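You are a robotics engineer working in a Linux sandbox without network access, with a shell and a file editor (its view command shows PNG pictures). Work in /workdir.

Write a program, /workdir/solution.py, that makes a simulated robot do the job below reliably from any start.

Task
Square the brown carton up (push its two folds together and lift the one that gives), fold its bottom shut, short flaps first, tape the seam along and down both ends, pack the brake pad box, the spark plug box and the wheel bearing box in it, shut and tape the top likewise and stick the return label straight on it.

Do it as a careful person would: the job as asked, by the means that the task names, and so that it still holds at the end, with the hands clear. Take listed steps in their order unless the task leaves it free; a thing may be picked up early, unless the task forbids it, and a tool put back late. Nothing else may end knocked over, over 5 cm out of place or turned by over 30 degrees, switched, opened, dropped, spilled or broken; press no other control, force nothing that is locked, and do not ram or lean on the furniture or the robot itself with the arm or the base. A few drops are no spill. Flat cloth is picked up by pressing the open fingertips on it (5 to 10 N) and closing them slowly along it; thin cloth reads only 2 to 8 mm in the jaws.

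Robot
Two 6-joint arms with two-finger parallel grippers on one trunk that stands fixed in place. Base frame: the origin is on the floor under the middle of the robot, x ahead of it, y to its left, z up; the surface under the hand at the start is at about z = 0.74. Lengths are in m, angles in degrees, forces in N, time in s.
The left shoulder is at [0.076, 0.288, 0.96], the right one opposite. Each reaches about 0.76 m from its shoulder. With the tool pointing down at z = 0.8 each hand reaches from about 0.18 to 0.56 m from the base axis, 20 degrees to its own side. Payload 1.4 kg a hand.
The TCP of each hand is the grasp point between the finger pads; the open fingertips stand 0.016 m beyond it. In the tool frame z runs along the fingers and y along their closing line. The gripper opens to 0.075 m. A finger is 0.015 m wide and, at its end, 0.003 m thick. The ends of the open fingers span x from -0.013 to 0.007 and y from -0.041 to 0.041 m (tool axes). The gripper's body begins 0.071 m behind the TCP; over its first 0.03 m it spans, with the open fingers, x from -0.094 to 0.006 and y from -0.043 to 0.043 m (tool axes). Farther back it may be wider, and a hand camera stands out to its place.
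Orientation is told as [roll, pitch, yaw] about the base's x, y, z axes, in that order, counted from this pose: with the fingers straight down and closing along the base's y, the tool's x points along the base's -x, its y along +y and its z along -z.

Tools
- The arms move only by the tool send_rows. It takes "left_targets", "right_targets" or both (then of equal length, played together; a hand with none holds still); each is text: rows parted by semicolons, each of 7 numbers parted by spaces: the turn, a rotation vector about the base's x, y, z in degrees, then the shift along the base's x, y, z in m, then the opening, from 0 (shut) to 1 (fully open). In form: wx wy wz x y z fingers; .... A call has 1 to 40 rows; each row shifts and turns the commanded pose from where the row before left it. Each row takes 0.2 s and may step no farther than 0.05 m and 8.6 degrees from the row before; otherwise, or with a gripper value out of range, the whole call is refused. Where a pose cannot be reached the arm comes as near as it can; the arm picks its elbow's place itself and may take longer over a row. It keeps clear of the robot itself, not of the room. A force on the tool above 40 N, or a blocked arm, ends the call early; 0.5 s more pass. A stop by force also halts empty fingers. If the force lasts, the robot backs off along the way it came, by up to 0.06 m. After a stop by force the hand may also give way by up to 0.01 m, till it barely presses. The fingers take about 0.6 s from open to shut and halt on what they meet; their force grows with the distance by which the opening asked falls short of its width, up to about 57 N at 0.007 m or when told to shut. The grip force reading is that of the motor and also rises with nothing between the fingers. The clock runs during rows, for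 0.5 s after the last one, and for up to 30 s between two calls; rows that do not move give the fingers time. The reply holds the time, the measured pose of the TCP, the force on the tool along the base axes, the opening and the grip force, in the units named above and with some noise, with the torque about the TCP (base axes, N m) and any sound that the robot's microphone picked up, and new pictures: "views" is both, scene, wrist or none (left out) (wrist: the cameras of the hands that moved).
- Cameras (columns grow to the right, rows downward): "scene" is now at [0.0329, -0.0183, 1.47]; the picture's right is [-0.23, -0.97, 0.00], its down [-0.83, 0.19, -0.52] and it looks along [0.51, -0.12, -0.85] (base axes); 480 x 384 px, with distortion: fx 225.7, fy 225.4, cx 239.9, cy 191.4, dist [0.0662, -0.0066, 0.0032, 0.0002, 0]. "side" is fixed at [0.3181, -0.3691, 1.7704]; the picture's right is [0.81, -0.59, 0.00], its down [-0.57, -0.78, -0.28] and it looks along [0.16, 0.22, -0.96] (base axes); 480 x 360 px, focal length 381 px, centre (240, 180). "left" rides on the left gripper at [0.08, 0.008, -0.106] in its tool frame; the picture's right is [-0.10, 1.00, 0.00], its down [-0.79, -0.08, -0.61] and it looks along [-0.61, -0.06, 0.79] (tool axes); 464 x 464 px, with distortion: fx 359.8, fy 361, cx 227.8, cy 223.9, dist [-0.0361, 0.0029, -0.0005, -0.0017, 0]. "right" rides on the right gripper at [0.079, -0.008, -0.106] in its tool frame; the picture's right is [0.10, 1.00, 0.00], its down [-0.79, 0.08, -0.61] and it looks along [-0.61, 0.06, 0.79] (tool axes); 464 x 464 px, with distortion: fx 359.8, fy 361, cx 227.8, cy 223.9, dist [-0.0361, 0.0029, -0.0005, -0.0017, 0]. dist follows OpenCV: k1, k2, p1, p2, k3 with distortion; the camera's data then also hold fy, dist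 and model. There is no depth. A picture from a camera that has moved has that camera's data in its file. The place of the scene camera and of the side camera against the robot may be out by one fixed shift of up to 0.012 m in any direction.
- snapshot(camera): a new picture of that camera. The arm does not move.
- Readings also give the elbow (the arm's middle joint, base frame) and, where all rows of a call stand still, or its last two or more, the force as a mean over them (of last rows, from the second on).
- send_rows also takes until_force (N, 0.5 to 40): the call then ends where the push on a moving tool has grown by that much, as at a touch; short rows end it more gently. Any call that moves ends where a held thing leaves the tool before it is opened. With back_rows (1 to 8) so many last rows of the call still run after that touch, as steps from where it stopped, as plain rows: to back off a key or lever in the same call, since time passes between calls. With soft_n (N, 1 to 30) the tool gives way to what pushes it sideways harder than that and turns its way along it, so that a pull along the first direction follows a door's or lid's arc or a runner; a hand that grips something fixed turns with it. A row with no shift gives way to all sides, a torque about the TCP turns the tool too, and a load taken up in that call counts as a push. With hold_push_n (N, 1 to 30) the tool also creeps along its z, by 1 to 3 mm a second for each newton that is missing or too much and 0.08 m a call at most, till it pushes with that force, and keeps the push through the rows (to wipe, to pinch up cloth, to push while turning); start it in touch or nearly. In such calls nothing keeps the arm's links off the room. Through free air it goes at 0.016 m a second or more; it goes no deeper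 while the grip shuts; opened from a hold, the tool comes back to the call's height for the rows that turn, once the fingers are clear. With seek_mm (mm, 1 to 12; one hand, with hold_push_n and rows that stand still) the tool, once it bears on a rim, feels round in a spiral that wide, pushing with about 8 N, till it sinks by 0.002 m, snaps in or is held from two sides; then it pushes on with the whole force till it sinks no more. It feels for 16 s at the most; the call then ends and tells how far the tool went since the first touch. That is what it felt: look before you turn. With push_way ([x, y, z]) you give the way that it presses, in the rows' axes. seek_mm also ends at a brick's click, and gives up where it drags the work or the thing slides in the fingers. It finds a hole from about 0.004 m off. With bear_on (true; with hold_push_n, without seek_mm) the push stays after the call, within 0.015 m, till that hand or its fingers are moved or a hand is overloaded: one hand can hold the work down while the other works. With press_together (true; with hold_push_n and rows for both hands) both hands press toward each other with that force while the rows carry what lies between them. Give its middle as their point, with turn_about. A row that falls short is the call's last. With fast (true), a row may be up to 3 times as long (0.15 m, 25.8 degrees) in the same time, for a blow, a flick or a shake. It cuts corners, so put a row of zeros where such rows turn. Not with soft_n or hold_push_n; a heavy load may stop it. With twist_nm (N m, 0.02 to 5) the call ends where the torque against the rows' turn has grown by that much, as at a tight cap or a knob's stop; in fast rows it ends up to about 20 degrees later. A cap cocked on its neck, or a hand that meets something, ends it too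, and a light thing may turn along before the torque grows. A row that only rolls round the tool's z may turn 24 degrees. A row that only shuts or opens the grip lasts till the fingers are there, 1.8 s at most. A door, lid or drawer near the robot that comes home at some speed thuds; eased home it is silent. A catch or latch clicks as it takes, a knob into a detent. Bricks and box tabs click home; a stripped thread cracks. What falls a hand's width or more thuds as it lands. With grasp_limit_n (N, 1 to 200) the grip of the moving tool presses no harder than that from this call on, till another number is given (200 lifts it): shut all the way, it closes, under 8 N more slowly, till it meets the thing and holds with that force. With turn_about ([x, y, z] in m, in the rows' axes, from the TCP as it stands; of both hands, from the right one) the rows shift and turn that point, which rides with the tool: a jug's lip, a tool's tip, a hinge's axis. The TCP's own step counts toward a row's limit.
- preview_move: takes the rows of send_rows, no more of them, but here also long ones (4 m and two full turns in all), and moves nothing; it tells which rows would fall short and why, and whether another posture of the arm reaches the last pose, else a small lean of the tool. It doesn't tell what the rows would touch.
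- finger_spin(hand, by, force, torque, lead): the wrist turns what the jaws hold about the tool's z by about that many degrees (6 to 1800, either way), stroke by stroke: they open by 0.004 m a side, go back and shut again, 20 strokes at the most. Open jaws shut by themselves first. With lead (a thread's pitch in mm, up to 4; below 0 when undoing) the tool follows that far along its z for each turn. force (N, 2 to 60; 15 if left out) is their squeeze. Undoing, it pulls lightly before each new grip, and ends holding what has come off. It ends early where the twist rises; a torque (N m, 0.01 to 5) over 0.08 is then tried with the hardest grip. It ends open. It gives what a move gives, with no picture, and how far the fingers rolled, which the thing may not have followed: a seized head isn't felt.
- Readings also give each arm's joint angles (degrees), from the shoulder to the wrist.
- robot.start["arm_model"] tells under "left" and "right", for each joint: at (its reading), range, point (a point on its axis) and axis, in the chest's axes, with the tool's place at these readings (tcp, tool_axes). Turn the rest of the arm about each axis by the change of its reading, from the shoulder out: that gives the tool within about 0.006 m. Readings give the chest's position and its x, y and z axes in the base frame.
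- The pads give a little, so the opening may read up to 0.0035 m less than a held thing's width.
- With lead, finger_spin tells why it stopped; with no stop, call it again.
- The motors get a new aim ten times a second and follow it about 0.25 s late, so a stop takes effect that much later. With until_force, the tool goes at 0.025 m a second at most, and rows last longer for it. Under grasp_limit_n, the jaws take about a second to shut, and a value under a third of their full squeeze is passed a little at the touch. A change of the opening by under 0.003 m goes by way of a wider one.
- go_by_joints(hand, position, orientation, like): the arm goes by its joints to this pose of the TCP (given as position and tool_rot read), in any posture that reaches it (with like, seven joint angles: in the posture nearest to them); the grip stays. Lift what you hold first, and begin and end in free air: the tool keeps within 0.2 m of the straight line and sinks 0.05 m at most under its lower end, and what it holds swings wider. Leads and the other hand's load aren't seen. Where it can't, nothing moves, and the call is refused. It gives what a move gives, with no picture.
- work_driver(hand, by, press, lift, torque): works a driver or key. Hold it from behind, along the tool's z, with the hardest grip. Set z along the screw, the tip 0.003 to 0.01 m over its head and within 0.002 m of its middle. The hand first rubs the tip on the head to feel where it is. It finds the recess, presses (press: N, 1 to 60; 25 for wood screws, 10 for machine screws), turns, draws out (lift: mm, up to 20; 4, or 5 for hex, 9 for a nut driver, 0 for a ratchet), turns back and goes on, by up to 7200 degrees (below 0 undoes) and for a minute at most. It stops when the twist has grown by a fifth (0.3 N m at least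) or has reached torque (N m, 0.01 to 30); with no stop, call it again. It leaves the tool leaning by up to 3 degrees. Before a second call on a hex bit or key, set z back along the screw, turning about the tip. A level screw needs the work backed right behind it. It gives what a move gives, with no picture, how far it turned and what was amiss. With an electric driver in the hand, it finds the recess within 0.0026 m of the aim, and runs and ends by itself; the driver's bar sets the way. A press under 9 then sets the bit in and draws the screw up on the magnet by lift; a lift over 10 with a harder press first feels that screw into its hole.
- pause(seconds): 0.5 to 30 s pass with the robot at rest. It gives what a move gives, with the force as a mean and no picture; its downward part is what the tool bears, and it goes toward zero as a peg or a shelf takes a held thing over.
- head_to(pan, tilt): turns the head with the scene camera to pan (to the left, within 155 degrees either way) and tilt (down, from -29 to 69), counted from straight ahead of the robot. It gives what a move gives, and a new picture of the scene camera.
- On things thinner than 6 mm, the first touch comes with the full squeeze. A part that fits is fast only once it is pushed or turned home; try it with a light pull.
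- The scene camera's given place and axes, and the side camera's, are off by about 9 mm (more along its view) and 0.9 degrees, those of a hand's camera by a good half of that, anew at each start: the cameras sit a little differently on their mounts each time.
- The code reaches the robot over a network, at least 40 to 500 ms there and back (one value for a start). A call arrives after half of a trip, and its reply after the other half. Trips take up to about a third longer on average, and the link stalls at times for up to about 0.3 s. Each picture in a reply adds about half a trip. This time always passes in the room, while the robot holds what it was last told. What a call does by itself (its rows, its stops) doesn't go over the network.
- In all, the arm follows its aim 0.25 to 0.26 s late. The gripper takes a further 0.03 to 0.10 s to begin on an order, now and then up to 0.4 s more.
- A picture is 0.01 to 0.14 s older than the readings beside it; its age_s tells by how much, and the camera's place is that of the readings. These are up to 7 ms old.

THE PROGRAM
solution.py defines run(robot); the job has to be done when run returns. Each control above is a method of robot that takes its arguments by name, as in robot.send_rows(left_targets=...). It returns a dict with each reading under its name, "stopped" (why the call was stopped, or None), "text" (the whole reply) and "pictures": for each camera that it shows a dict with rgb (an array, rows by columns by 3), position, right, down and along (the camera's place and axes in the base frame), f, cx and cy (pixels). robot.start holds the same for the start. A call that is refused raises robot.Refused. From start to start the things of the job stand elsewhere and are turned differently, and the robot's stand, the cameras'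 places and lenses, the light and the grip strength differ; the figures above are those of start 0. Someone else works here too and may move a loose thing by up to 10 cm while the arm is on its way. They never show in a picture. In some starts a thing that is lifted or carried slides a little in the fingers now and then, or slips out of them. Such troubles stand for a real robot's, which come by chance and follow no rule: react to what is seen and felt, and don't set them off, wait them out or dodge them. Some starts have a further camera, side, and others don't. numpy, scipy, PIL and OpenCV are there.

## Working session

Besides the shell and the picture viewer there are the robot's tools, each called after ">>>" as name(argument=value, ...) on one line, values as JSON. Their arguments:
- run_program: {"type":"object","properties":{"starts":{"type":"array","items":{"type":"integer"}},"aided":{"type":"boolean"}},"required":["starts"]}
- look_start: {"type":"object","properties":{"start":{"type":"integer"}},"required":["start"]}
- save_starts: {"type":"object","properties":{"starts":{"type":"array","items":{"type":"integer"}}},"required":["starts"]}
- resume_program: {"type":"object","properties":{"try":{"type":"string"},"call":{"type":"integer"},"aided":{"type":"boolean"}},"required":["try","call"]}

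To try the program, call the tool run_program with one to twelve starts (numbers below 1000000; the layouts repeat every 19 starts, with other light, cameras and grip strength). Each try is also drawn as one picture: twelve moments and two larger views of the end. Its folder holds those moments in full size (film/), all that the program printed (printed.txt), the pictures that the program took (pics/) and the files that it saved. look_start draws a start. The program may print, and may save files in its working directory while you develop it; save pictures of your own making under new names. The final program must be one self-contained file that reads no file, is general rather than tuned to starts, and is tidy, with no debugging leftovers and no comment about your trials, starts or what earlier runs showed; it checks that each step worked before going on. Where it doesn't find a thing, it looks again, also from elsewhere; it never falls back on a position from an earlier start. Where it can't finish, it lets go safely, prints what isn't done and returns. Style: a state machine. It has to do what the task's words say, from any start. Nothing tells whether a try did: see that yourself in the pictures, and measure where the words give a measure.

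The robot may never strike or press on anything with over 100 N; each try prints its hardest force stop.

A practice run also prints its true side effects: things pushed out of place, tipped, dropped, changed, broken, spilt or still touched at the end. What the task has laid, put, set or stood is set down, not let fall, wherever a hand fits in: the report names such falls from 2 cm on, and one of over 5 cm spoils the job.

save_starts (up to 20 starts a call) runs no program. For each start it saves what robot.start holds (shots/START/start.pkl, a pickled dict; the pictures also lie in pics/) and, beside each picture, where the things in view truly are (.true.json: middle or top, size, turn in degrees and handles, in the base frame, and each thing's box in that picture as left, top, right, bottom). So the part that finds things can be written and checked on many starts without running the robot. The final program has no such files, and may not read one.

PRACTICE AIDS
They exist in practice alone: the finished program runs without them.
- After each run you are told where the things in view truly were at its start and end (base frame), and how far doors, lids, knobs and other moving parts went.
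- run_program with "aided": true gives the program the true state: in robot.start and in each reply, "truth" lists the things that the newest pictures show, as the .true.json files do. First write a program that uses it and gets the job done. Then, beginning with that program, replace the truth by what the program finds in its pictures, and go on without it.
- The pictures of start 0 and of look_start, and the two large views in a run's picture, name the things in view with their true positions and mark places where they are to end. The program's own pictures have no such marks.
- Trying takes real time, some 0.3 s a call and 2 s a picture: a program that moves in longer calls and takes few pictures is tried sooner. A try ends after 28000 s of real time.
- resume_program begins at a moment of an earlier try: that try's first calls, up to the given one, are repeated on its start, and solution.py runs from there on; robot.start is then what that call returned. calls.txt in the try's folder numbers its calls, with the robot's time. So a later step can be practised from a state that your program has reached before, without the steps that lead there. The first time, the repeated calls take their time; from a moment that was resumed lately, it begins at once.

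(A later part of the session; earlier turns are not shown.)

```bash
cd /workdir; head -c 29000 src/e_job.py
```

```text
# ---------------------------------------------------------------- the job

PARKED = {h: (vec(0.17, 0.55 * SIDE[h], 1.02), tool(0, -15, 60 * SIDE[h])) for h in HANDS}
SHORT_FLAP_PLACE, LONG_FLAP_PLACE, TAPING_PLACE = (-0.13, 84), (-0.18, 64), (-0.205, 126)
TURNING_PLACE, PACKING_PLACE = (-0.15, 90), (-0.09, 92)
LABEL_LANE = -0.042
FLEX = 0.00033
MOST_VISITS, MOST_FAILURES = 40, 6
BERTHS = {'spark': (-0.04, 0, -22), 'brake': (0.026, 0, 14), 'bearing': (0.015, 0.034, 8)}


class Job:
    """The state machine. Each state is a method that returns the name of the next one."""

    def __init__(self, body, eyes):
        self.body, self.eyes = body, eyes
        self.things, self.gun, self.gun_home, self.work_x = {}, None, None, None
        self.blank, self.carton, self.face = None, None, 'bottom'
        self.grasp, self.gun_place, self.held, self.flip = None, None, None, 1
        self.failures, self.visits, self.interrupted = Counter(), Counter(), None

    # ------------------------------------------------------------ helpers

    def obstacles(self, without=()):
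        """Blocks for all but the carton."""
        blocks = [block for name, block in self.things.items() if name not in without]
        return blocks + (gun_blocks(self.gun) if self.gun and 'gun' not in without else [])

    def everything(self):
        own = self.carton.blocks(hollow=True) if self.carton else [blank_block(self.blank)] if self.blank else []
        return self.obstacles() + own

    def room_at(self, spots, spheres):
        """For each spot, the least gap between the things on the table and these spheres when shifted there."""
        return np.min([distance_to(spots[:, None] + spheres[:, :3], block) - spheres[:, 3] for block in self.obstacles()], axis=(0, 2))

    def park(self):
        self.body.bring(PARKED, self.everything())

    def see_all(self, view):
        eyes = self.eyes
        eyes.find_table(view)
        self.things = {'stand': eyes.stand(view), 'feeder': eyes.feeder(view), **{name: eyes.box(view, name) for name in BOXES}}
        self.gun, self.blank = eyes.gun(view), eyes.flat_blank(view)

    def overview(self):
        """A picture of the table without the arms, after which the loose things are known in their present places."""
        self.park()
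        view = self.eyes.look()
        for name, block in self.things.items():
            if name != 'stand' and self.eyes.has_left(view, [block._replace(half=0.9 * block.half)]):
                self.things[name] = self.eyes.feeder(view) if name == 'feeder' else self.eyes.box(view, name)
        if self.gun and self.eyes.has_left(view, disc(*self.gun, 0.045, 0.02, 8) + [gun_handle(self.gun)]):
            self.gun = self.eyes.gun(view)
        view.screens += self.obstacles()
        return view

    def see_blank(self):
        self.blank = self.eyes.blank(self.overview(), self.blank)
        return self.blank

    def see_carton(self):
        carton, share = self.eyes.carton(self.overview(), self.carton)
        if share < 0.7:
            raise Unseen('the carton is not seen as it should be')
        self.carton = carton
        return carton

    def approach(self, poses):
        """Bring the hands up to the carton, and make sure that it has stayed in its place meanwhile."""
        self.body.bring(poses, self.everything())
        if self.eyes.has_left(self.eyes.look(), [self.carton.trunk()] if self.carton else blank_plates(self.blank)):
            raise Trouble('the carton has been moved')

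    def look_at(self, h, target, way, distance):
        """A view of a point by a hand's camera, as nearly along a way as the arm allows."""
        p, R, sight = self.eyes.aims(h, target[None], distance, self.everything())
        for k in np.argsort(-sight @ unit(way))[:4]:
            with suppress(NoWay):
                self.body.bring({h: (p[k], R[k], 1.0)}, self.everything())
                return self.eyes.look(h)
        raise NoWay('the %s camera cannot be brought there' % h)

    def place(self, where):
        """The carton as near to a working place as the things on the table let it be."""
        y, toward = where
        spots = np.array([vec(self.work_x + dx, y + dy, TABLE + 0.01) for dx in np.arange(-0.02, 0.04, 0.01) for dy in np.arange(-0.15, 0.04, 0.01)])
        half = vec(LENGTH / 2 + 0.01, WIDTH / 2 + (0.03 if toward < 100 else 0), 0)
        room = self.room_at(spots, np.c_[outline(Block(0 * Z, yawed(toward), half)), np.zeros(80)])
        spot = spots[np.argmax(np.minimum(room, 0.025) - 0.1 * np.linalg.norm(spots[:, :2] - (self.work_x, y), axis=1))]
        return self.carton.settled(*spot[:2], yawed(toward))

    def is_at(self, where, reach, degrees):
        goal = self.place(where)
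        return (np.linalg.norm((goal.centre - self.carton.centre)[:2]) < reach
                and abs(wrap(heading(self.carton.axes[:, 0]) - where[1])) < degrees)

    def best_axes(self, h, options, tips, blocks, opening=0):
        """The first of these tool axes that leaves about the most room with the fingertips at each of the tips."""
        R = np.repeat(options[:, None], len(tips), 1)
        worth = self.body.worth(h, behind(np.array(tips), R), R, [blocks] * len(tips), opening)
        return options[np.argmax(worth > worth.max() - 0.1)]

    def clasp(self, h, way, spot, openings):
        """The best way for a hand to bear on its end wall all along a way: its worth, tool axes in the carton's, and opening.

        Two fingertips across the wall keep the carton from turning and shearing; shut fingers reach farther round.
        """
        tips, found = np.array([pose.at(*spot + SIDE[h] * (LENGTH / 2 + 0.008) * X) for pose in way]), []
        for opening in openings:
            options, liking = [], []
            for slant in np.radians((25, 33, 41, 50) if opening else (36, 45, 55, 62, 68)):
                for around in np.radians(np.arange(0, 360, 10)):
                    lean = vec(0, math.cos(around), math.sin(around))
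                    z = -SIDE[h] * X * math.cos(slant) - lean * math.sin(slant)
                    for flat in (np.cross(X, lean), np.cross(lean, X)):
                        options.append(np.column_stack([np.cross(flat, z), flat, z] if opening else [flat, np.cross(z, flat), z]))
                        liking.append(0.3 + 0.3 * abs(lean[2]) if opening else 0)
            R = np.array([[pose.axes @ option for pose in way] for option in options])
            worth = self.body.worth(h, behind(tips, R), R, [self.obstacles() + pose.blocks() for pose in way], opening, margin=0.01)
            worth = np.minimum(worth, 0.8) + liking
            found.append((worth.max(), options[np.argmax(worth)], opening))
        return max(found, key=lambda option: option[0])

    def carry(self, goal, squeeze=9.0):
        """Clasp the carton by its end walls and set it down at goal.

        To tip it, the hands clasp it near the side that has to come up, so that its weight swings it round.
        """
        body, start, plans = self.body, self.carton, []
        tipping = abs(goal.axes[2] @ start.axes[2]) < 0.5
        spot = 0.058 * goal.axes[2] + 0.012 * Z if tipping else 0 * Z
        for short in (0, 12, 24) if tipping else (0,):
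            way = start.way_to(goal.moved(goal.centre, goal.axes @ turn(-short * X)), 6, 0.002)
            found = {h: self.clasp(h, way, spot, (0,) if tipping else (0.65, 0)) for h in HANDS}
            plans.append((min(option[0] for option in found.values()) - short / 60, way, found))
            if plans[-1][0] > 0.7:
                break
        worth, way, found = max(plans, key=lambda plan: plan[0])
        print('   clasp', round(worth, 2), [(found[h][1][:, 2].round(2), found[h][2]) for h in HANDS], turn_of(way[-1].axes @ goal.axes.T).round())  # DEV
        if worth < -0.5:
            raise NoWay('the hands have no room to clasp the carton')

        def holding(pose, force=0.0, gap=0.0, weight=0.0, axes=None):
            return {h: (*body.bearing(h, pose.at(*spot + SIDE[h] * (LENGTH / 2 + 0.005 + gap) * X), (pose.axes if axes is None else axes) @ found[h][1],
                                      weight * Z - SIDE[h] * force * pose.axes[:, 0]), found[h][2]) for h in HANDS}

        self.approach(holding(start, gap=0.03))
        body.track([holding(start, gap=0.02), holding(start, gap=0.012)], step=0.015)
        body.follow(holding(start, squeeze), step=0.012, swing=3, rest=1)
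        self.carton, down, last = goal, goal.moved(goal.centre - 0.005 * Z, goal.axes), way[-1].axes
        body.follow(side_by_side([holding(pose, squeeze, weight=1.0) for pose in way[1:-1]]), step=0.02, swing=5)
        body.follow(holding(down, squeeze, axes=last), step=0.008, swing=3)
        body.follow(side_by_side([holding(down, axes=last), holding(down, gap=0.03, axes=last)]), step=0.012, swing=3)

    def carry_by_flap(self, goal):
        """Take the empty carton to goal by a long flap, for a clasp would crush it while both ends are open.

        In a tipping, its low edge trails on the table and the flap bends, so that the hand need not turn as far.
        """
        body, tipping = self.body, self.carton.axes[2, 2] < 0.5
        edge, back = vec(*goal.at(0, WIDTH / 2, 0)[:2], TABLE), turn(-11 * tipping * goal.axes[:, 0])
        way = self.carton.way_to(goal.moved(edge + back @ (goal.centre - edge), back @ goal.axes), 6, 0.003)[1:-1]

        def pinching(pose, grip, share, depth=0.035, bent=True):
            h, i, slant, station, bend = grip
            radial, normal = pose.flap_axes(i, (bend + 7) * share - bend if tipping else 0)
            z = -SIDE[h] * pose.axes[:, 0] * math.sin(math.radians(slant)) - radial * math.cos(math.radians(slant))
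            y = normal * SIDE[h] * (1 if i == 3 else -1)
            R = np.column_stack([np.cross(y, z), y, z])
            reach = (FLAP - depth) * (radial if bent else pose.axes[:, 2])
            return behind(pose.hinge(i)[0] + SIDE[h] * station * pose.axes[:, 0] + reach, R), R

        plans = []
        for h in HANDS:
            grips = [(h, i, slant, station, bend) for bend in ((18, 28) if tipping else (0,)) for station in (0.02, 0.05)
                     for i in ((3,) if tipping else (2, 3)) for slant in (30, 40, 20, 50, 0)]
            paths = [[pinching(pose, grip, k / 5) for k, pose in enumerate(way)] for grip in grips]
            p, R = (np.array([[pose[k] for pose in path] for path in paths]) for k in (0, 1))
            worth = body.worth(h, p, R, [self.obstacles() + pose.blocks(without=(2, 3)) for pose in way], 0.5, margin=0.01)
            best = np.argmax(worth > worth.max() - 0.15)
            plans.append((worth[best] - grips[best][4] / 100, grips[best], paths[best]))
        worth, grip, path = max(plans, key=lambda plan: plan[0])
        print('   pinch', grip, round(worth, 2))  # DEV
        if worth < -0.3:
            raise NoWay('the hands have no room at the long flaps')
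        h = grip[0]
        self.approach({h: (*pinching(way[0], grip, 0, -0.025, False), 0.9)})
        body.track([{h: pinching(way[0], grip, 0, depth, False)} for depth in (-0.01, 0.015, 0.035)], step=0.02)
        body.grip(h, 0, grasp_limit_n=30)
        if body.width(h) < 0.0008:
            raise Trouble('the hand missed the flap')
        self.carton = goal
        body.follow({h: path[1:]}, step=0.02, swing=5)
        body.track([{h: (path[-1][0] - 0.006 * Z, path[-1][1])}] * 2, step=0.008)
        body.grip(h, 0.9, grasp_limit_n=200)
        R = path[-1][1]
        body.follow({h: [(behind(goal.hinge(grip[1])[0] + (FLAP - depth) * Z + SIDE[h] * grip[3] * goal.axes[:, 0], R), R) for depth in (0.025, -0.03)]}, step=0.012)

    def shift_carton(self, where, state):
        if self.face == 'bottom' and max(self.carton.flaps[:2]) < 80:
            self.carry_by_flap(self.place(where))
        else:
            self.carry(self.place(where))
        self.see_carton()
        return state

    # ------------------------------------------------------------ states: squaring

    def survey(self):
        """Look at the table, then show the flat carton to the hands' cameras so that the arms and all cameras agree."""
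        body, eyes = self.body, self.eyes
        self.park()
        for h in HANDS:
            body.settle(h)
        self.see_all(eyes.look())
        views = []
        for h in HANDS:
            for pose in eyes.calibration_poses(h, self.blank, self.everything()):
                body.bring({h: pose}, self.everything())
                views.append(eyes.look(h, self.obstacles()))
            self.park()
        scene = eyes.look()
        if np.linalg.norm(eyes.flat_blank(scene).fold - self.blank.fold) > 0.006:
            raise Trouble('the flat carton was moved')
        eyes.calibrate(views, scene, self.blank)
        self.see_all(eyes.look())
        edge = eyes.table[:, 0, 0][np.abs(eyes.table[:, 0, 1]) < 0.7].min()
        self.work_x = float(np.clip(edge + 0.12, 0.39, 0.43))
        while self.work_x > edge + 0.1 and distance_to(vec(self.work_x + 0.13, -0.25, 0.78), self.things['stand']) < 0.04:
            self.work_x -= 0.01
        return 'clear'

    def clear(self):
        """Set the boxes that lie in the way of the work farther to the left."""
        area = Block(vec(self.work_x, -0.3, TABLE), np.eye(3), vec(0.19, 0.39, 0.1))
        names = [name for name in BOXES if distance_to(outline(self.things[name]), area).min() < 0]
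        if not names:
            return 'straighten'
        lean = max((20, 12, 28, 35), key=lambda lean: min(self.reach_for(names[0], lean)[0], 0.7))
        self.set_aside(names[0], *self.pick_box(names[0], lean))
        self.overview()
        return 'clear'

    def straighten(self):
        """Drag the flat carton under two fingertips until its folds lie left and right, with room for the hands."""
        body, blank = self.body, self.blank
        middle, error = blank_block(blank).centre, wrap(90 - heading(blank.axes[:, 0]))
        spots = np.array([vec(self.work_x + x, y, middle[2]) for x in np.arange(-0.03, 0.07, 0.01) for y in np.arange(-0.38, -0.13, 0.01)])

        def rating(spots, swing):
            axes, last = yawed(swing) @ blank.axes, abs(error - swing) < 10
            spheres = [np.c_[outline(Block(0 * Z, axes, blank_block(blank).half)), np.zeros(80)]]
            for h in HANDS if last else ():
                R, cover = axes @ yawed(-90) @ tool(-21 if h == 'left' else 8, -10, 0), hand_spheres(0)
                spheres.append(np.c_[behind(0.225 * SIDE[h] * axes[:, 0], R) + cover[:, :3] @ R.T, cover[:, 3]])
            return np.minimum(self.room_at(spots, np.vstack(spheres)), 0.02) - 0.12 * np.abs(spots - (self.work_x + 0.02, -0.2, middle[2])) @ (1, 0.4, 0)

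        if blank.angle > 12 or abs(error) < 8 and rating(middle[None], 0)[0] > rating(spots, error).max() - 0.009:
            return 'square'
        swing = np.clip(error, -32, 32)
        stops = [middle] + [spots[np.argmax(rating(spots, k * swing))] for k in (0.5, 1)]

        def tip(h, k):
            centre = vec(*(np.interp(k, [0, 0.5, 1], [stop[i] for stop in stops]) for i in (0, 1)), TABLE + 0.01)
            return centre + yawed(swing * (k - 0.5)) @ (0.1 * SIDE[h] * Y)

        axes = {h: self.best_axes(h, leanings((25, 35, 48), 10 - SIDE[h] * vec(50, 25, 75), (0, 45, -45, 90, -90)),
                                  [tip(h, k) for k in (0, 0.5, 1)], self.obstacles()) for h in HANDS}

        def pressing(k, force, height=0.0):
            return {h: (*body.bearing(h, tip(h, k) + height * Z, axes[h], -force * Z), 0) for h in HANDS}

        self.approach(pressing(0, 0, 0.04))
        body.follow(pressing(0, 7), step=0.012)
        body.follow(side_by_side([pressing(k, 7) for k in (0.25, 0.5, 0.75, 1)]), step=0.015)
        body.follow(pressing(1, 0, 0.05), step=0.02)
        self.blank = Blank(stops[-1] + yawed(swing) @ (blank.fold - middle), yawed(swing) @ blank.axes, blank.angle)
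        self.see_blank()
        return 'straighten'

    def square(self):
        """Push the folds together, lift the right one, and bend the walls past square so that they spring back to it."""
        body, blank = self.body, self.blank
        frame, fold, first = blank.axes @ yawed(-90), blank.fold, blank.angle if blank.angle > 12 else 0
        squeeze = min(24 + 2 * self.failures['square'], 29)

        def holding(angle, push, gap=0.0, height=0.0, down=0.0, slid=0.0):
            a, radius = math.radians(angle), np.interp(angle, [0, 25, 60, 100], [0.171, 0.168, 0.158, 0.148])
            origin, floating, gap = fold - slid * blank.axes[:, 0], height > 0 or slid > 0, gap - FLEX * push
            chord = vec(0, LENGTH + WIDTH * math.cos(a), -WIDTH * math.sin(a))
            right = origin + frame @ vec(0, -LENGTH - radius * math.cos(a) - gap, radius * math.sin(a) + height - 0.004)
            left = origin + frame @ vec(0, 0.004 + gap, height + (0.012 if slid else -0.002))
            force = push * unit(chord) * (1, 1, angle > 24) - down * Z
            roll = np.interp(angle, [65, 95, 120], [21, 42, 60]), np.interp(angle, [12, 30, 80], [6, 14, 28])
            return {'left': (*body.bearing('left', left, frame @ tool(-roll[0], -10, 0), frame @ vec(0, -0.95 * force[1], -(4 + down) * (not floating))), 0),
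                    'right': (*body.bearing('right', right, frame @ tool(roll[1], -10, 0), frame @ force), 0)}

        def span():
            return np.linalg.norm(body.tip('left') - body.tip('right')) + FLEX * (body.force('left') - body.force('right')) @ blank.axes[:, 0]

        self.approach(holding(first, 0, 0.018, 0.05))
        body.follow(holding(first, 0, 0.018, down=2), step=0.01)
        fold = fold + blank.axes[:, 0] * ((body.tip('left') - fold) @ blank.axes[:, 0] - 0.004)
        body.follow({'right': [holding(first, push, down=1)['right'] for push in (0, 5)]}, step=0.008, swing=3)
        if not first:
            body.follow(holding(0, 11, down=2), step=0.008, swing=3)
            if span() < LENGTH + WIDTH - 0.02:
                raise Trouble('a fingertip slid over its fold')
            body.follow(holding(0, squeeze, down=1), step=0.008, swing=3, rest=1)
            flat = span()
            lifting = ((6, squeeze), (12, squeeze), (18, squeeze - 3), (24, 17), (30, 14))
            body.follow(side_by_side([holding(*way) for way in lifting]), step=0.006, swing=3, rest=1)
            if span() > flat - 0.005:
                body.follow(side_by_side([holding(*way) for way in ((18, 12), (8, 9), (3, 3), (2, 0, 0.015))]), step=0.012, swing=3)
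                raise Trouble('the fold does not give')
        pushes = {18: 18, 24: 16, 30: 14, 37: 11, 45: 9, 55: 7, 68: 5}
        body.follow(side_by_side([holding(angle, push) for angle, push in pushes.items() if angle > min(first or 30, 60)]), step=0.007, swing=3)
        way = [holding(68, 4.5, slid=slid) for slid in (0.001, 0.06, 0.12)]
        way += [holding(angle, 3, slid=0.12) for angle in (80, 90, 100, 110, 120)]
        body.follow(side_by_side(way), step=0.008, swing=3)
        fold, hinge = (fold - (0.12 + k) * blank.axes[:, 0] for k in (0, LENGTH))
        body.shift({'left': 0.13 * blank.axes[:, 0] + 0.07 * Z}, step=0.015)

        def bending(angle, force):
            a = math.radians(angle)
            tip = hinge + frame @ vec(0, 0.025, 0) + frame @ vec(0, -math.cos(a), math.sin(a)) * 0.14
            return body.bearing('right', tip, frame @ tool(25, -10, 0), frame @ vec(0, 0.3, -1) * force)

        body.follow({'right': [bending(125, 1), bending(135, 4), bending(140, 8)]}, step=0.008, swing=3, rest=8)
        body.follow({'right': [bending(angle, 0) for angle in (130, 115, 100, 85, 70)]}, step=0.012, swing=3)
        self.blank = Blank(fold + 0.03 * blank.axes[:, 0], blank.axes, 86)
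        return 'stand_up' if abs(self.see_blank().angle - 90) < 14 else 'straighten'

    def stand_up(self):
        blank = self.blank
        middle = blank_block(blank).centre
        self.carton = Carton(middle, blank.axes @ turn(-90 * X)).settled(*middle[:2], blank.axes @ turn(-90 * X))
        self.carry_by_flap(self.place(SHORT_FLAP_PLACE))
        self.see_carton()
        return 'fold_short'

    # ------------------------------------------------------------ states: shutting

    def fold_short(self):
        """Fold the short flaps in, and on past level where there is room, so that they stay down."""
        if not self.is_at(SHORT_FLAP_PLACE, 0.03, 8):
            return self.shift_carton(SHORT_FLAP_PLACE, 'fold_short')
        body, carton = self.body, self.carton
        first, last = carton.flaps[:2], (175, 175 if self.face == 'bottom' else 108)

        def folding(angle, force=0.0, gap=0.0, back=False):
            poses = {}
            for i, h in enumerate(HANDS):
                a = np.clip(angle, 0.59 * (last[i] - 12) - 5 if back else first[i], last[i])
                R = turn(-carton.axes[:, 0] * np.interp(a, [20, 70, 120, 170], [10, 3, 3, 10]))
                R = R @ carton.end_on(i, np.interp(a, [60, 110, 160, 175], [45, 35, 14, 4]))
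                normal = carton.flap_axes(i, a)[1]
                tip = carton.touching(i, a, R, np.interp(a, [60, 140], [0.058, 0.05]), -0.008) + gap * normal
                poses[h] = (*body.bearing(h, tip, R, -force * normal), 0.6)
            return poses

        self.approach(folding(0, gap=0.025))
        body.track([folding(0, gap=0.012), folding(0, gap=0.004)], step=0.012)
        for angles in ((10, 21, 32), range(43, 100, 11), range(109, 181, 11)):
            body.follow(side_by_side([folding(a, np.interp(a, [0, 30, 150], [2, 4.5, 6])) for a in angles]), step=0.012, swing=4, rest=1)
            if body.lags(folding(angles[-1]), 0.022):
                body.follow(folding(0, gap=0.025), step=0.015)
                raise Trouble('a short flap does not go in')
        body.follow(side_by_side([folding(a, back=True) for a in (165, 145, 120, 95, 70, 50)] + [folding(50, gap=0.03, back=True)]), step=0.015)
        carton.flaps[:2] = [0.59 * (a - 12) for a in last]
        flaps = self.see_carton().flaps
        return 'fold_long' if flaps[0] > 75 and flaps[1] > 42 else 'fold_short'

    def fold_long(self):
        """The left hand folds the near flap while the right backs the carton and keeps its short flap down; then they swap."""
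        if not self.is_at(LONG_FLAP_PLACE, 0.03, 8):
            return self.shift_carton(LONG_FLAP_PLACE, 'fold_long')
        body, carton = self.body, self.carton
        toward, along, across = heading(carton.axes[:, 0]), *carton.axes.T[:2]
        job = {'left': (2, leaning(toward - 110, 40)), 'right': (3, leaning(toward + 10, 48, -20))}

        def on_flap(h, angle, force=0 * Z, gap=0.0):
            i, R = job[h]
            return (*body.bearing(h, carton.touching(i, angle, R, 0.066, -0.02) + gap * carton.flap_axes(i, angle)[1], R, force), 0)

        def straddling(height, force=0 * Z, gap=0.0, back=0.0):
            tip = carton.at(-0.085 - back, 0.03 - (WIDTH + CARD) / 2 - gap, HEIGHT / 2 - 0.004 + height)
            return (*body.bearing('right', tip, carton.end_on(1, 57), force), 0.8)

        def fold(h, brace, skew):
            angles, force, goal = np.arange(-20, 111, 2.0), 7.0, 0
            arc = np.array([on_flap(h, a)[0] for a in angles])
            for _ in range(14):
                reached = angles[np.argmin(np.linalg.norm(arc - body.pose(h)[0], axis=1))]
                if reached > 84:
                    return
                force = np.clip(force + 0.12 * (goal - reached), 2, 14)
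                goal = min(92, max(goal, reached + 18))
                radial, normal = carton.flap_axes(job[h][0], goal - 8)
                push = -force * normal - 2 * radial
                push += skew * (push @ across) * along
                body.follow({h: on_flap(h, goal, push), OTHER[h]: brace(-push * (1, 1, 0))}, step=0.015)
            raise Trouble('a long flap does not go down')

        self.approach({'right': straddling(0.04, gap=0.026, back=0.07), 'left': on_flap('left', carton.flaps[2], gap=0.025)})
        body.track([{'right': straddling(0.04, gap=0.026, back=back)} for back in (0.055, 0.03)], step=0.015)
        body.follow({'right': [straddling(0.025, -2 * Z, 0.02, 0.005), straddling(0, -5 * Z, 0.012), straddling(0, -5 * Z)],
                     'left': on_flap('left', carton.flaps[2])}, step=0.012)
        fold('left', lambda force: straddling(0, force - 5 * Z), 0.4)
        body.follow({'left': on_flap('left', 90, -10 * Z), 'right': straddling(0, gap=0.02)}, step=0.015)
        body.follow({'right': straddling(0.04, gap=0.026, back=0.075)}, step=0.02)
        carton.flaps[:3] = 92, 92, 90
        body.bring({'right': on_flap('right', carton.flaps[3], gap=0.025)}, self.everything())
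        body.follow({'right': on_flap('right', carton.flaps[3])}, step=0.012)
        fold('right', lambda force: on_flap('left', 90, 0.5 * force - 9 * Z), 0)
        body.follow({h: [on_flap(h, a) for a in (90, 70, 46)] + [on_flap(h, 46, gap=0.025)] for h in HANDS}, step=0.015)
        carton.flaps[2:] = 48, 48
        return 'take_gun' if min(self.see_carton().flaps[2:]) > 35 else 'fold_short'

    # ------------------------------------------------------------ states: taping

    def gun_holding(self, gun, force=0 * Z, weight=GUN_WEIGHT):
        """The command under which the gun in the right hand is at this pose and its roller exerts that force."""
        loads = [(gun[0] + gun[1] @ ROLLER, force), (gun[0] + gun[1] @ vec(-0.02, -0.01, 0), weight * Z)]
        return self.body.arms['right'].pushing(*compose(gun, self.grasp), loads)

    def grasp_worth(self, guns, grasp):
        """For each list of gun poses, how well the right hand can have this grasp at all of them."""
        p, R = (np.array([[compose(gun, grasp)[k] for gun in way] for way in guns]) for k in (0, 1))
        return self.body.worth('right', p, R, [self.obstacles(without=['gun']) + [self.carton.hull()]] * p.shape[1], 0.75, margin=0.01)

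    def pick_gun(self, grasp):
        body = self.body
        p, R = compose(self.gun, grasp)
        body.bring({'right': (p + 0.08 * Z + 0.02 * R[:, 0], R, 0.75)}, self.everything())
        self.gun = self.eyes.gun_close_by(self.eyes.look('right'), self.gun)
        self.gun_home = self.gun_home or self.gun
        p, R = compose(self.gun, grasp)
        body.track([{'right': (p + height * Z, R)} for height in (0.055, 0.04, 0.015, 0, 0)], step=0.02)
        body.grip('right', 0, grasp_limit_n=200, rest=1)
        if not 0.012 < body.width('right') < 0.035:
            raise Trouble('the hand missed the handle of the tape gun')
        self.grasp, self.gun_place, self.gun = grasp, self.gun, None
        body.hold('right', grasp, GUN_SPHERES)
        body.follow({'right': [self.gun_holding((self.gun_place[0] + height * Z, self.gun_place[1])) for height in (0.0, 0.04)]}, step=0.015)

    def check_grasp(self):
        self.grasp = self.eyes.gun_in_hand(self.eyes.look('right'), self.grasp)
        self.body.hold('right', self.grasp, GUN_SPHERES)

    def put_gun(self, gun):
        body = self.body
        body.travel('right', self.gun_holding((gun[0] + 0.04 * Z, gun[1])), self.everything())
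        with suppress(Unseen):
            self.check_grasp()
        body.follow({'right': [self.gun_holding((gun[0] + 0.01 * Z, gun[1])), self.gun_holding((gun[0] - 0.004 * Z, gun[1]), weight=0)]}, step=0.01)
        body.grip('right', 0.75)
        body.load['right'], self.grasp, self.gun = np.zeros((0, 4)), None, gun
        body.shift({'right': 0.07 * Z}, step=0.02)

    def see_gun(self):
        self.park()
        self.gun = self.eyes.gun(self.eyes.look(screens=self.carton.blocks()))
        return self.gun

    def move_gun(self, goal):
        grasps = [gun_grasp(pitch, backward) for backward in (False, True) for pitch in (20, 30, 10, 40)]
        self.pick_gun(max(grasps, key=lambda grasp: min(self.grasp_worth([[self.gun, goal]], grasp)[0], 0.8)))
        self.put_gun(goal)

    def gun_rest(self):
        """A place near its own where the gun lies so that the hand can take it both ways round."""
        hub, axes = self.gun_home or self.gun
        middle, blocks = hub + axes @ GUN_MIDDLE, [self.things['stand'], Block(vec(self.work_x, -0.2, TABLE), np.eye(3), vec(0.15, 0.19, 0.2))]
        guns = [(middle + vec(x, y, 0) - yawed(toward) @ GUN_MIDDLE, yawed(toward))
                for toward in range(35, 80, 8) for x in np.arange(-0.09, 0.04, 0.03) for y in np.arange(-0.09, 0.07, 0.03)]
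        worth = np.minimum(*(self.grasp_worth([[gun] for gun in guns], gun_grasp(20, backward)) for backward in (True, False)))
        for k, gun in enumerate(guns):
            spots = np.vstack([outline(block) for block in gun_blocks(gun)])
            room = min(distance_to(spots, block).min() for block in blocks)
            beyond = max(0, middle[1] - 0.02 - gun[0][1]) + max(0, self.work_x - 0.02 - gun[0][0
```

```bash
cd /workdir; tail -c +29001 src/e_job.py
```

```text
])
            worth[k] = min(worth[k], room / 0.02) - 2 * np.linalg.norm(gun[0] - hub) - 10 * beyond
        return guns[np.argmax(worth)]

    def take_gun(self):
        """Taping needs the hand's camera on the side of the gun's head; the wrist reaches that only once the gun is turned."""
        if not self.is_at(TAPING_PLACE, 0.025, 5):
            return self.shift_carton(TAPING_PLACE, 'take_gun')
        gun = self.see_gun()
        if self.grasp_worth([[gun]], gun_grasp(20, True))[0] < 0.6:
            self.move_gun(self.gun_rest())
            return 'take_gun'
        self.pick_gun(gun_grasp(20, True))
        return 'tape'

    def tape(self):
        """Roll up the right end wall, along the seam and down the left end wall while the left hand holds the carton."""
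        body, carton, arm = self.body, self.carton, self.body.arms['right']
        along, top = carton.axes[:, 0], HEIGHT / 2 + 0.003
        lag = np.zeros(6)

        def gun_at(station, height, lean):
            return gun_rolling(carton.at(station, 0, top + height), along, lean)

        def roll(station, height, lean, force=0 * Z, times=1):
            gun = gun_at(station, height, lean)
            for _ in range(times):
                body.follow({'right': arm.chain(arm.angles(*self.gun_holding(gun, force))[0] + lag)[:2]}, step=0.012, swing=4)
                held = compose(body.pose('right'), invert(self.grasp))
                miss = gun[0] + gun[1] @ ROLLER - held[0] - held[1] @ ROLLER
                give = unit(force) * (miss @ unit(force)) if force.any() else 0
                error = arm.angles(*compose((gun[0] - give, gun[1]), self.grasp))[0] - arm.angles(*body.pose('right'))[0]
                lag[:] += 0.6 * error * min(1, 0.012 / np.linalg.norm(miss - give + 1e-9))

        def on_seam(height, force, opening=0.5, back=0.0):
            return (*body.bearing('left', carton.at(0.08 + back, 0, top + height), carton.end_on(0, 43), -force * Z), opening)

        self.approach({'right': self.gun_holding(gun_at(-0.175, -0.045, -20)), 'left': on_seam(0.08, 0, 1)})
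        body.follow({'left': [on_seam(0.045, 4, 1), on_seam(0.02, 9, 1), on_seam(0.005, 13, 0.8), on_seam(0, 15)]}, step=0.012)
        carton.flaps = [90] * 4
        self.check_grasp()
        roll(-0.17, -0.042, -20, times=4)
        for height in (-0.042, -0.042, -0.032, -0.022, -0.012):
            roll(-0.14, height, -20, 6 * along)
        roll(-0.14, -0.003, -15, 2 * along)
        for way in ((-0.14, 0.008, -10), (-0.137, 0.018, 0), (-0.127, 0.022, 8), (-0.112, 0.02, 15)):
            roll(*way)
        for station in np.arange(-0.105, -0.02, 0.018):
            roll(station, 0.012, 16, -7 * Z)
        body.follow({'left': on_seam(0.03, 0, back=0.04)}, step=0.02)
        top_way = [(-0.012, 0.012, 22), (0.01, 0.012, 28), (0.035, 0.012, 32), (0.06, 0.012, 36), (0.085, 0.012, 42), (0.105, 0.012, 48)]
        corner, options = carton.at(0.07, -0.068, top), leanings(range(29, 76, 9), range(-135, -40, 12), (0, 45, -45))
        worth = body.worth('left', behind(corner, options)[:, None], options[:, None], [self.obstacles() + [carton.trunk()]], 0, margin=0.01)
        options = options[worth > worth.max() - 0.3]
        commands = [body.bearing('left', corner, R, -14 * Z) for R in options]
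        q = body.arms['left'].angles(*(np.array([command[k] for command in commands]) for k in (0, 1)))[0]
        passing = [compose(gun_at(*way), self.grasp) for way in top_way[1::2] + [(0.14, 0.008, 60), (0.138, -0.052, 62)]]
        worth = np.min([body.gaps('left', q, [], 0, other)[0][:, 38:].min(1) for other in passing], axis=0)
        R = options[np.argmax(worth > min(worth.max() - 0.005, 0.055))]
        print('   corner', worth.max().round(2), Rotation.from_matrix(R @ DOWN).as_euler('ZYZ', degrees=True).round())  # DEV
        body.bring({'left': (behind(corner + 0.03 * Z, R), R, 0)}, self.everything())
        body.follow({'left': body.bearing('left', corner, R, -14 * Z)}, step=0.015)
        for way in top_way:
            roll(*way, -6 * Z)
        for way in ((0.118, 0.014, 52), (0.13, 0.016, 56), (0.14, 0.008, 60), (0.14, -0.006, 62)):
            roll(*way)
        for height in (-0.015, -0.027, -0.04, -0.052):
            roll(0.138, height, 62, -5 * along)
        for lean in (52, 42, 34):
            roll(0.138, -0.052, lean, -4 * along)
        for way in ((0.15, -0.052, 26), (0.165, -0.052, 16), (0.18, -0.052, 8), (0.2, -0.052, 8), (0.22, -0.04, 8)):
            roll(*way)
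        body.follow({'left': (behind(corner + 0.05 * Z, R), R)}, step=0.02)
        body.bring({'left': PARKED['left']}, self.everything())
        self.put_gun(self.gun_place)
        return 'check_tape'

    def check_tape(self):
        """The tape has to lie on both long flaps and on both end walls."""
        carton, top = self.see_carton(), HEIGHT / 2 + CARD
        shares = [self.eyes.taped(self.eyes.look(), carton, np.array([carton.at(x, y, top) for x in np.linspace(-0.1, 0.1, 15) for y in (-0.007, 0.007)]))]
        for h in HANDS:
            wall = np.array([carton.at(SIDE[h] * (LENGTH / 2 + CARD), y, top - z) for z in (0.012, 0.018, 0.024, 0.03) for y in (-0.008, 0, 0.008)])
            shares.append(self.eyes.taped(self.look_at(h, wall.mean(0), -SIDE[h] * carton.axes[:, 0] - 0.5 * Z, 0.22), carton, wall))
        print('   tape', np.round(shares, 2))  # DEV
        if min(shares) < 0.7:
            return 'take_gun'
        return 'turn_over' if self.face == 'bottom' else 'return_gun'

    def return_gun(self):
        gun, home = self.see_gun(), self.gun_home
        if np.linalg.norm(gun[0] + gun[1] @ GUN_MIDDLE - home[0] - home[1] @ GUN_MIDDLE) < 0.025 and np.linalg.norm(turn_of(gun[1] @ home[1].T)) < 15:
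            return 'take_label'
        self.move_gun(home)
        return 'return_gun'

    # ------------------------------------------------------------ states: turning over and packing

    def turn_over(self):
        """Tip the carton away from the robot twice, so that it stands on its taped bottom."""
        carton = self.carton
        if self.face == 'bottom':
            if not self.is_at(TURNING_PLACE, 0.04, 10):
                return self.shift_carton(TURNING_PLACE, 'turn_over')
            carton = self.carton = Carton(carton.centre, carton.axes @ turn(180 * X), legs=False)
            self.face = 'top'
        if carton.axes[2, 2] > 0.5:
            return 'pack'
        if carton.axes[2, 2] < -0.5:
            self.carry(carton.settled(self.work_x, TURNING_PLACE[0], yawed(TURNING_PLACE[1]) @ turn(-90 * X)))
        else:
            self.carry_by_flap(self.place(PACKING_PLACE))
        self.see_carton()
        return 'turn_over'

    def box_grasps(self, box, lean):
        """The tool's poses in the axes of a box, each with those axes turned so that the tool leans toward their -x."""
        R = leaning(180, lean)
        turns = (0, 180, 90, -90) if box.half[0] < 0.03 else (0, 180)
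        return (behind((0.008 - box.half[2]) * Z, R), R), [(box.centre, box.axes @ yawed(angle)) for angle in turns]

    def reach_for(self, name, lean):
        """The best of a box's grasps with that lean: its worth, the grasp and the box's pose."""
        grasp, poses = self.box_grasps(self.things[name], lean)
        p, R = (np.array([[compose((centre + height * Z, axes), grasp)[k] for height in (0, 0.07)] for centre, axes in poses]) for k in (0, 1))
        blocks = [block for block in self.everything() if block is not self.things[name]]
        worth = self.body.worth('left', p, R, [blocks] * 2, 1.0, margin=0.008)
        return worth.max(), grasp, poses[np.argmax(worth)]

    def pick_box(self, name, lean):
        """Take a box with the left hand, looking again from close by. Returns the grasp and where the box was."""
        body = self.body
        _, grasp, pose = self.reach_for(name, lean)
        p, R = compose(pose, grasp)
        body.bring({'left': (p + 0.08 * Z + 0.035 * R[:, 0], R, 1)}, self.everything())
        box = self.eyes.box_close_by(self.eyes.look('left'), name, Block(*pose, BOXES[name]))
        p, R = compose(box, grasp)
        body.track([{'left': (p + height * Z, R)} for height in (0.055, 0.04, 0.018, 0.003, 0)], step=0.02)
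        body.grip('left', 0, grasp_limit_n=35, rest=1)
        if abs(body.width('left') - 2 * box.half[1]) > 0.008:
            raise Trouble('the hand missed the %s box' % name)
        del self.things[name]
        self.held = name, grasp, box
        body.hold('left', grasp, block_spheres(box.half))
        body.track([{'left': (p + height * Z, R)} for height in (0.02, 0.045)], step=0.015)
        return grasp, box

    def set_aside(self, name, grasp, box):
        """Set the held box down on a free spot to the left of the work."""
        spots = np.array([vec(x, y, box.centre[2]) for x in np.arange(0.24, 0.56, 0.025) for y in np.arange(0.17, 0.44, 0.025)])
        spots = spots[self.eyes.within_table(spots) > 0.06]
        places = [Block(spot, yawed(degrees) @ box.axes, box.half) for spot in spots for degrees in (0, 30, -30, 60, -60)]
        blocks = self.everything()
        room = np.min([distance_to(np.array([outline(place) for place in places]), block).min(1) for block in blocks], axis=0)
        p, R = (np.array([[compose(place, grasp)[k]] for place in places]) for k in (0, 1))
        worth = np.minimum(self.body.worth('left', p + 0.012 * Z, R, [blocks], 1.0, margin=0.008), room / 0.035)
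        k = np.argmax(np.minimum(worth, 0.8) - np.linalg.norm(p[:, 0] - box.centre, axis=1) - 0.1 * np.abs(R[:, 0] - box.axes @ grasp[1]).sum((1, 2)))
        self.lower_box([(p[k, 0] + height * Z, R[k, 0]) for height in (0.06, 0.035, 0.015, -0.002)], 2 * box.half[1])
        self.things[name] = places[k]

    def lower_box(self, way, width):
        """Lower the held box along a way, let go of it at the end, and draw the hand back the same way."""
        body = self.body
        body.travel('left', body.arms['left'].pushing(*way[0], [(way[0][0], 2 * Z)]), self.everything())
        body.track([{'left': pose} for pose in way[:1] + way[:-1] + [(way[-1][0] + 0.006 * Z, way[-1][1])]], step=0.02)
        body.follow({'left': way[-1]}, step=0.006, rest=1)
        body.grip('left', (width + 0.009) / 0.075)
        body.load['left'], self.held = np.zeros((0, 4)), None
        body.follow({'left': way[-2::-1]}, step=0.02)

    def pack(self):
        """Set the next box down toward the right end, where it leaves the left short flap room to swing in."""
        names = [name for name in BERTHS if name in self.things]
        if not names:
            return 'fold_short'
        if not self.is_at(PACKING_PLACE, 0.03, 15):
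            return self.shift_carton(PACKING_PLACE, 'pack')
        body, carton, name = self.body, self.carton, names[0]
        half, (lane, floor, tilt) = self.things[name].half, BERTHS[name]
        blocks, axes, plans = self.everything(), carton.axes @ turn(tilt * X), []
        opening = (2 * half[1] + 0.008) / 0.075
        for lean in (12, 20, 28, 35):
            reach, grasp, _ = self.reach_for(name, lean)
            berths = [compose((carton.at(station, lane, 0.008 - HEIGHT / 2 + floor + np.abs(axes[2]) @ half), axes), grasp) for station in (-0.025, -0.035, -0.045, -0.055)]
            worth = body.worth('left', *(np.array([[pose[k]] for pose in berths]) for k in (0, 1)), [blocks], opening, margin=0.008)
            plans.append((min(worth.max(), 0.7) + min(reach, 0.7) - abs(lean - 22) / 200, lean, berths[np.argmax(worth)], worth.max(), reach))
        _, lean, berth, *rest = max(plans, key=lambda plan: plan[0])
        print('   pack', name, lean, np.round(rest, 2))  # DEV
        self.pick_box(name, lean)
        self.lower_box(body.climb('left', berth, self.everything(), TABLE + 0.235, opening)[::-1], 2 * half[1])
        self.see_carton()
        return 'pack'

    # ------------------------------------------------------------ states: the label

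    def laying(self, station, height, lane, dip, flip):
        """The left hand's pose when it holds the label over the carton, the label pointing to the right end."""
        R = label_pinch(self.carton.axes @ yawed(180), dip, flip)
        return behind(self.carton.at(station, lane, HEIGHT / 2 + CARD + height), R), R

    def take_label(self):
        """Pinch the end of the label that juts out, and peel it off the feeder."""
        if not self.is_at(TAPING_PLACE, 0.05, 20):
            return self.shift_carton(TAPING_PLACE, 'take_label')
        body, feeder = self.body, self.things['feeder']
        label = self.eyes.label_close_by(self.look_at('left', label_on(feeder).centre, 0.4 * feeder.axes[:, 0] - Z, 0.22), feeder)

        def pinching(dip, flip, back=0.0, height=0.0):
            R = label_pinch(label.axes, dip, flip)
            return behind(label.centre + label.axes @ vec(0.017 - LABEL[0] - back, 0, height - 0.002), R), R

        def worth(dip, flip):
            way = [pinching(dip, flip, back) for back in (0, 0.05)] + [self.laying(station, 0.006, LABEL_LANE, 30, flip) for station in (0.04, 0.1)]
            return min(body.worth('left', *(np.array([[pose[k] for pose in way]]) for k in (0, 1)), [self.obstacles()] * 4, 0.35, margin=0.008)[0], 0.7)

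        dip, self.flip = max(((dip, flip) for dip in (30, 35, 40, 45) for flip in (1, -1)), key=lambda option: worth(*option))
        print('   label', dip, self.flip, worth(dip, self.flip), label.centre - label_on(feeder).centre)  # DEV
        body.bring({'left': (*pinching(dip, self.flip, 0.055), 0.35)}, self.everything())
        if self.eyes.has_left(self.eyes.look(), [feeder._replace(half=0.85 * FEEDER)]):
            raise Trouble('the label feeder has been moved')
        lag = body.track([{'left': pinching(dip, self.flip, back)} for back in (0.045, 0.04, 0.03, 0.015, 0, 0)], step=0.015)
        body.grip('left', 0, grasp_limit_n=200, rest=2)
        peeling = ((0.005, 0.005), (0.012, 0.015), (0.025, 0.03), (0.04, 0.05), (0.06, 0.08), (0.07, 0.11))
        body.track([{'left': pinching(dip, self.flip, *way)} for way in peeling], loads=lag, step=0.01)
        if body.width('left') < 0.00015:
            raise Trouble('the hand missed the label')
        body.load['left'] = np.array([(0, 0, 0.05, 0.04), (0, 0, 0.1, 0.04)])
        return 'stick_label'

    def stick_label(self):
        """Lay the label beside the seam from its free end on, press that end, let go of the other, and dab it all down."""
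        body, carton, top = self.body, self.carton, HEIGHT / 2 + CARD
        R = self.best_axes('right', leanings((30, 40, 20), heading(carton.axes[:, 0]) + vec(0, -20, -40, 20), (0, 90, -90)),
                           [carton.at(station, LABEL_LANE, top + 0.005) for station in (-0.045, 0.045)], self.obstacles(), 0.5)

        def laying(station, height):
            return {'left': self.laying(station, height, LABEL_LANE, 30, self.flip)}

        def dabbing(station, height, force=0.0):
            return (*body.bearing('right', carton.at(station, LABEL_LANE, top + height), R, -force * Z), 0.5)

        self.approach({**laying(0.012, 0.12), 'right': dabbing(-0.11, 0.08)})
        body.load['left'] = np.zeros((0, 4))
        lowering = ((0.012, 0.1), (0.012, 0.085), (0.012, 0.07), (0.015, 0.06), (0.024, 0.045), (0.031, 0.03), (0.036, 0.015), (0.038, 0.006))
        lag = body.track([laying(*way) for way in lowering], step=0.01)
        for station in (-0.045, -0.02):
            body.follow({'right': [dabbing(station, 0.025), dabbing(station, 0, 8)]}, step=0.01, rest=1)
        body.grip('left', 0.15, rest=1)
        body.track([laying(*way) for way in ((0.05, 0.008), (0.065, 0.01), (0.08, 0.015), (0.11, 0.03), (0.14, 0.06))], loads=lag, step=0.01)
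        body.bring({'left': PARKED['left']}, self.everything())
        for last, station in ((-0.02, 0.005), (0.005, 0.028), (0.028, 0.047)):
            body.follow({'right': [dabbing(last, 0.02), dabbing(station, 0.02), dabbing(station, 0, 8)]}, step=0.01, rest=1)
        body.follow({'right': dabbing(0.047, 0.05)}, step=0.02)
        return 'check_label'

    def check_label(self):
        carton = self.see_carton()
        label = self.eyes.label_on_carton(self.eyes.look(), carton, LABEL_LANE)
        print('The label lies %.0f degrees off the seam.' % wrap(heading(label.axes[:, 0]) - heading(carton.axes[:, 0]), 180))
        return 'done'

    # ------------------------------------------------------------ the machine

    def step(self, state):
        """Run one state. A trouble leads to recovery, and a state that keeps failing leads to giving up."""
        self.visits[state] += 1
        if self.visits[state] > MOST_VISITS or self.failures[state] > MOST_FAILURES:
            return 'give_up'
        try:
            return getattr(self, state)()
        except Trouble as trouble:
            print('Trouble in %s: %s.' % (state, trouble))
            self.failures[state] += 1
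            if state != 'recover':
                self.interrupted = state
            return 'recover'

    def withdraw(self):
        """Get the hands out of what they were doing, and set down what they still hold."""
        body = self.body
        if self.grasp and body.width('right') < 0.01:
            self.grasp, self.gun, body.load['right'] = None, self.gun_place, np.zeros((0, 4))
        if self.held and body.width('left') < 0.02:
            self.things[self.held[0]], self.held, body.load['left'] = self.held[2], None, np.zeros((0, 4))
        body.follow({h: body.pose(h) for h in HANDS}, step=0.015)
        for h, holding in zip(HANDS, (self.held, self.grasp)):
            if not holding and body.opening[h] < 0.1 and body.width(h) > 0.0002:
                body.grip(h, 0.8, grasp_limit_n=200)
            body.back_out(h, self.everything())
        if self.grasp:
            self.put_gun(self.gun_place)
        if self.held:
            self.set_aside(*self.held)
        self.park()
        for h in HANDS:
            body.settle(h)

    def recover(self):
        self.withdraw()
        if self.carton:
            self.see_carton()
        elif self.work_x:
            self.see_blank()
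        return {'square': 'straighten', 'tape': 'take_gun', 'stick_label': 'take_label'}.get(self.interrupted, self.interrupted)

    def give_up(self):
        with suppress(Trouble):
            self.withdraw()
        print('Not done: everything from the step "%s" on, at the %s of the carton.' % (self.interrupted, self.face))
        return 'done'


def run(robot):
    body = Body(robot)
    job, state = Job(body, Eyes(body)), 'survey'
    while state != 'done':
        state = job.step(state)
```

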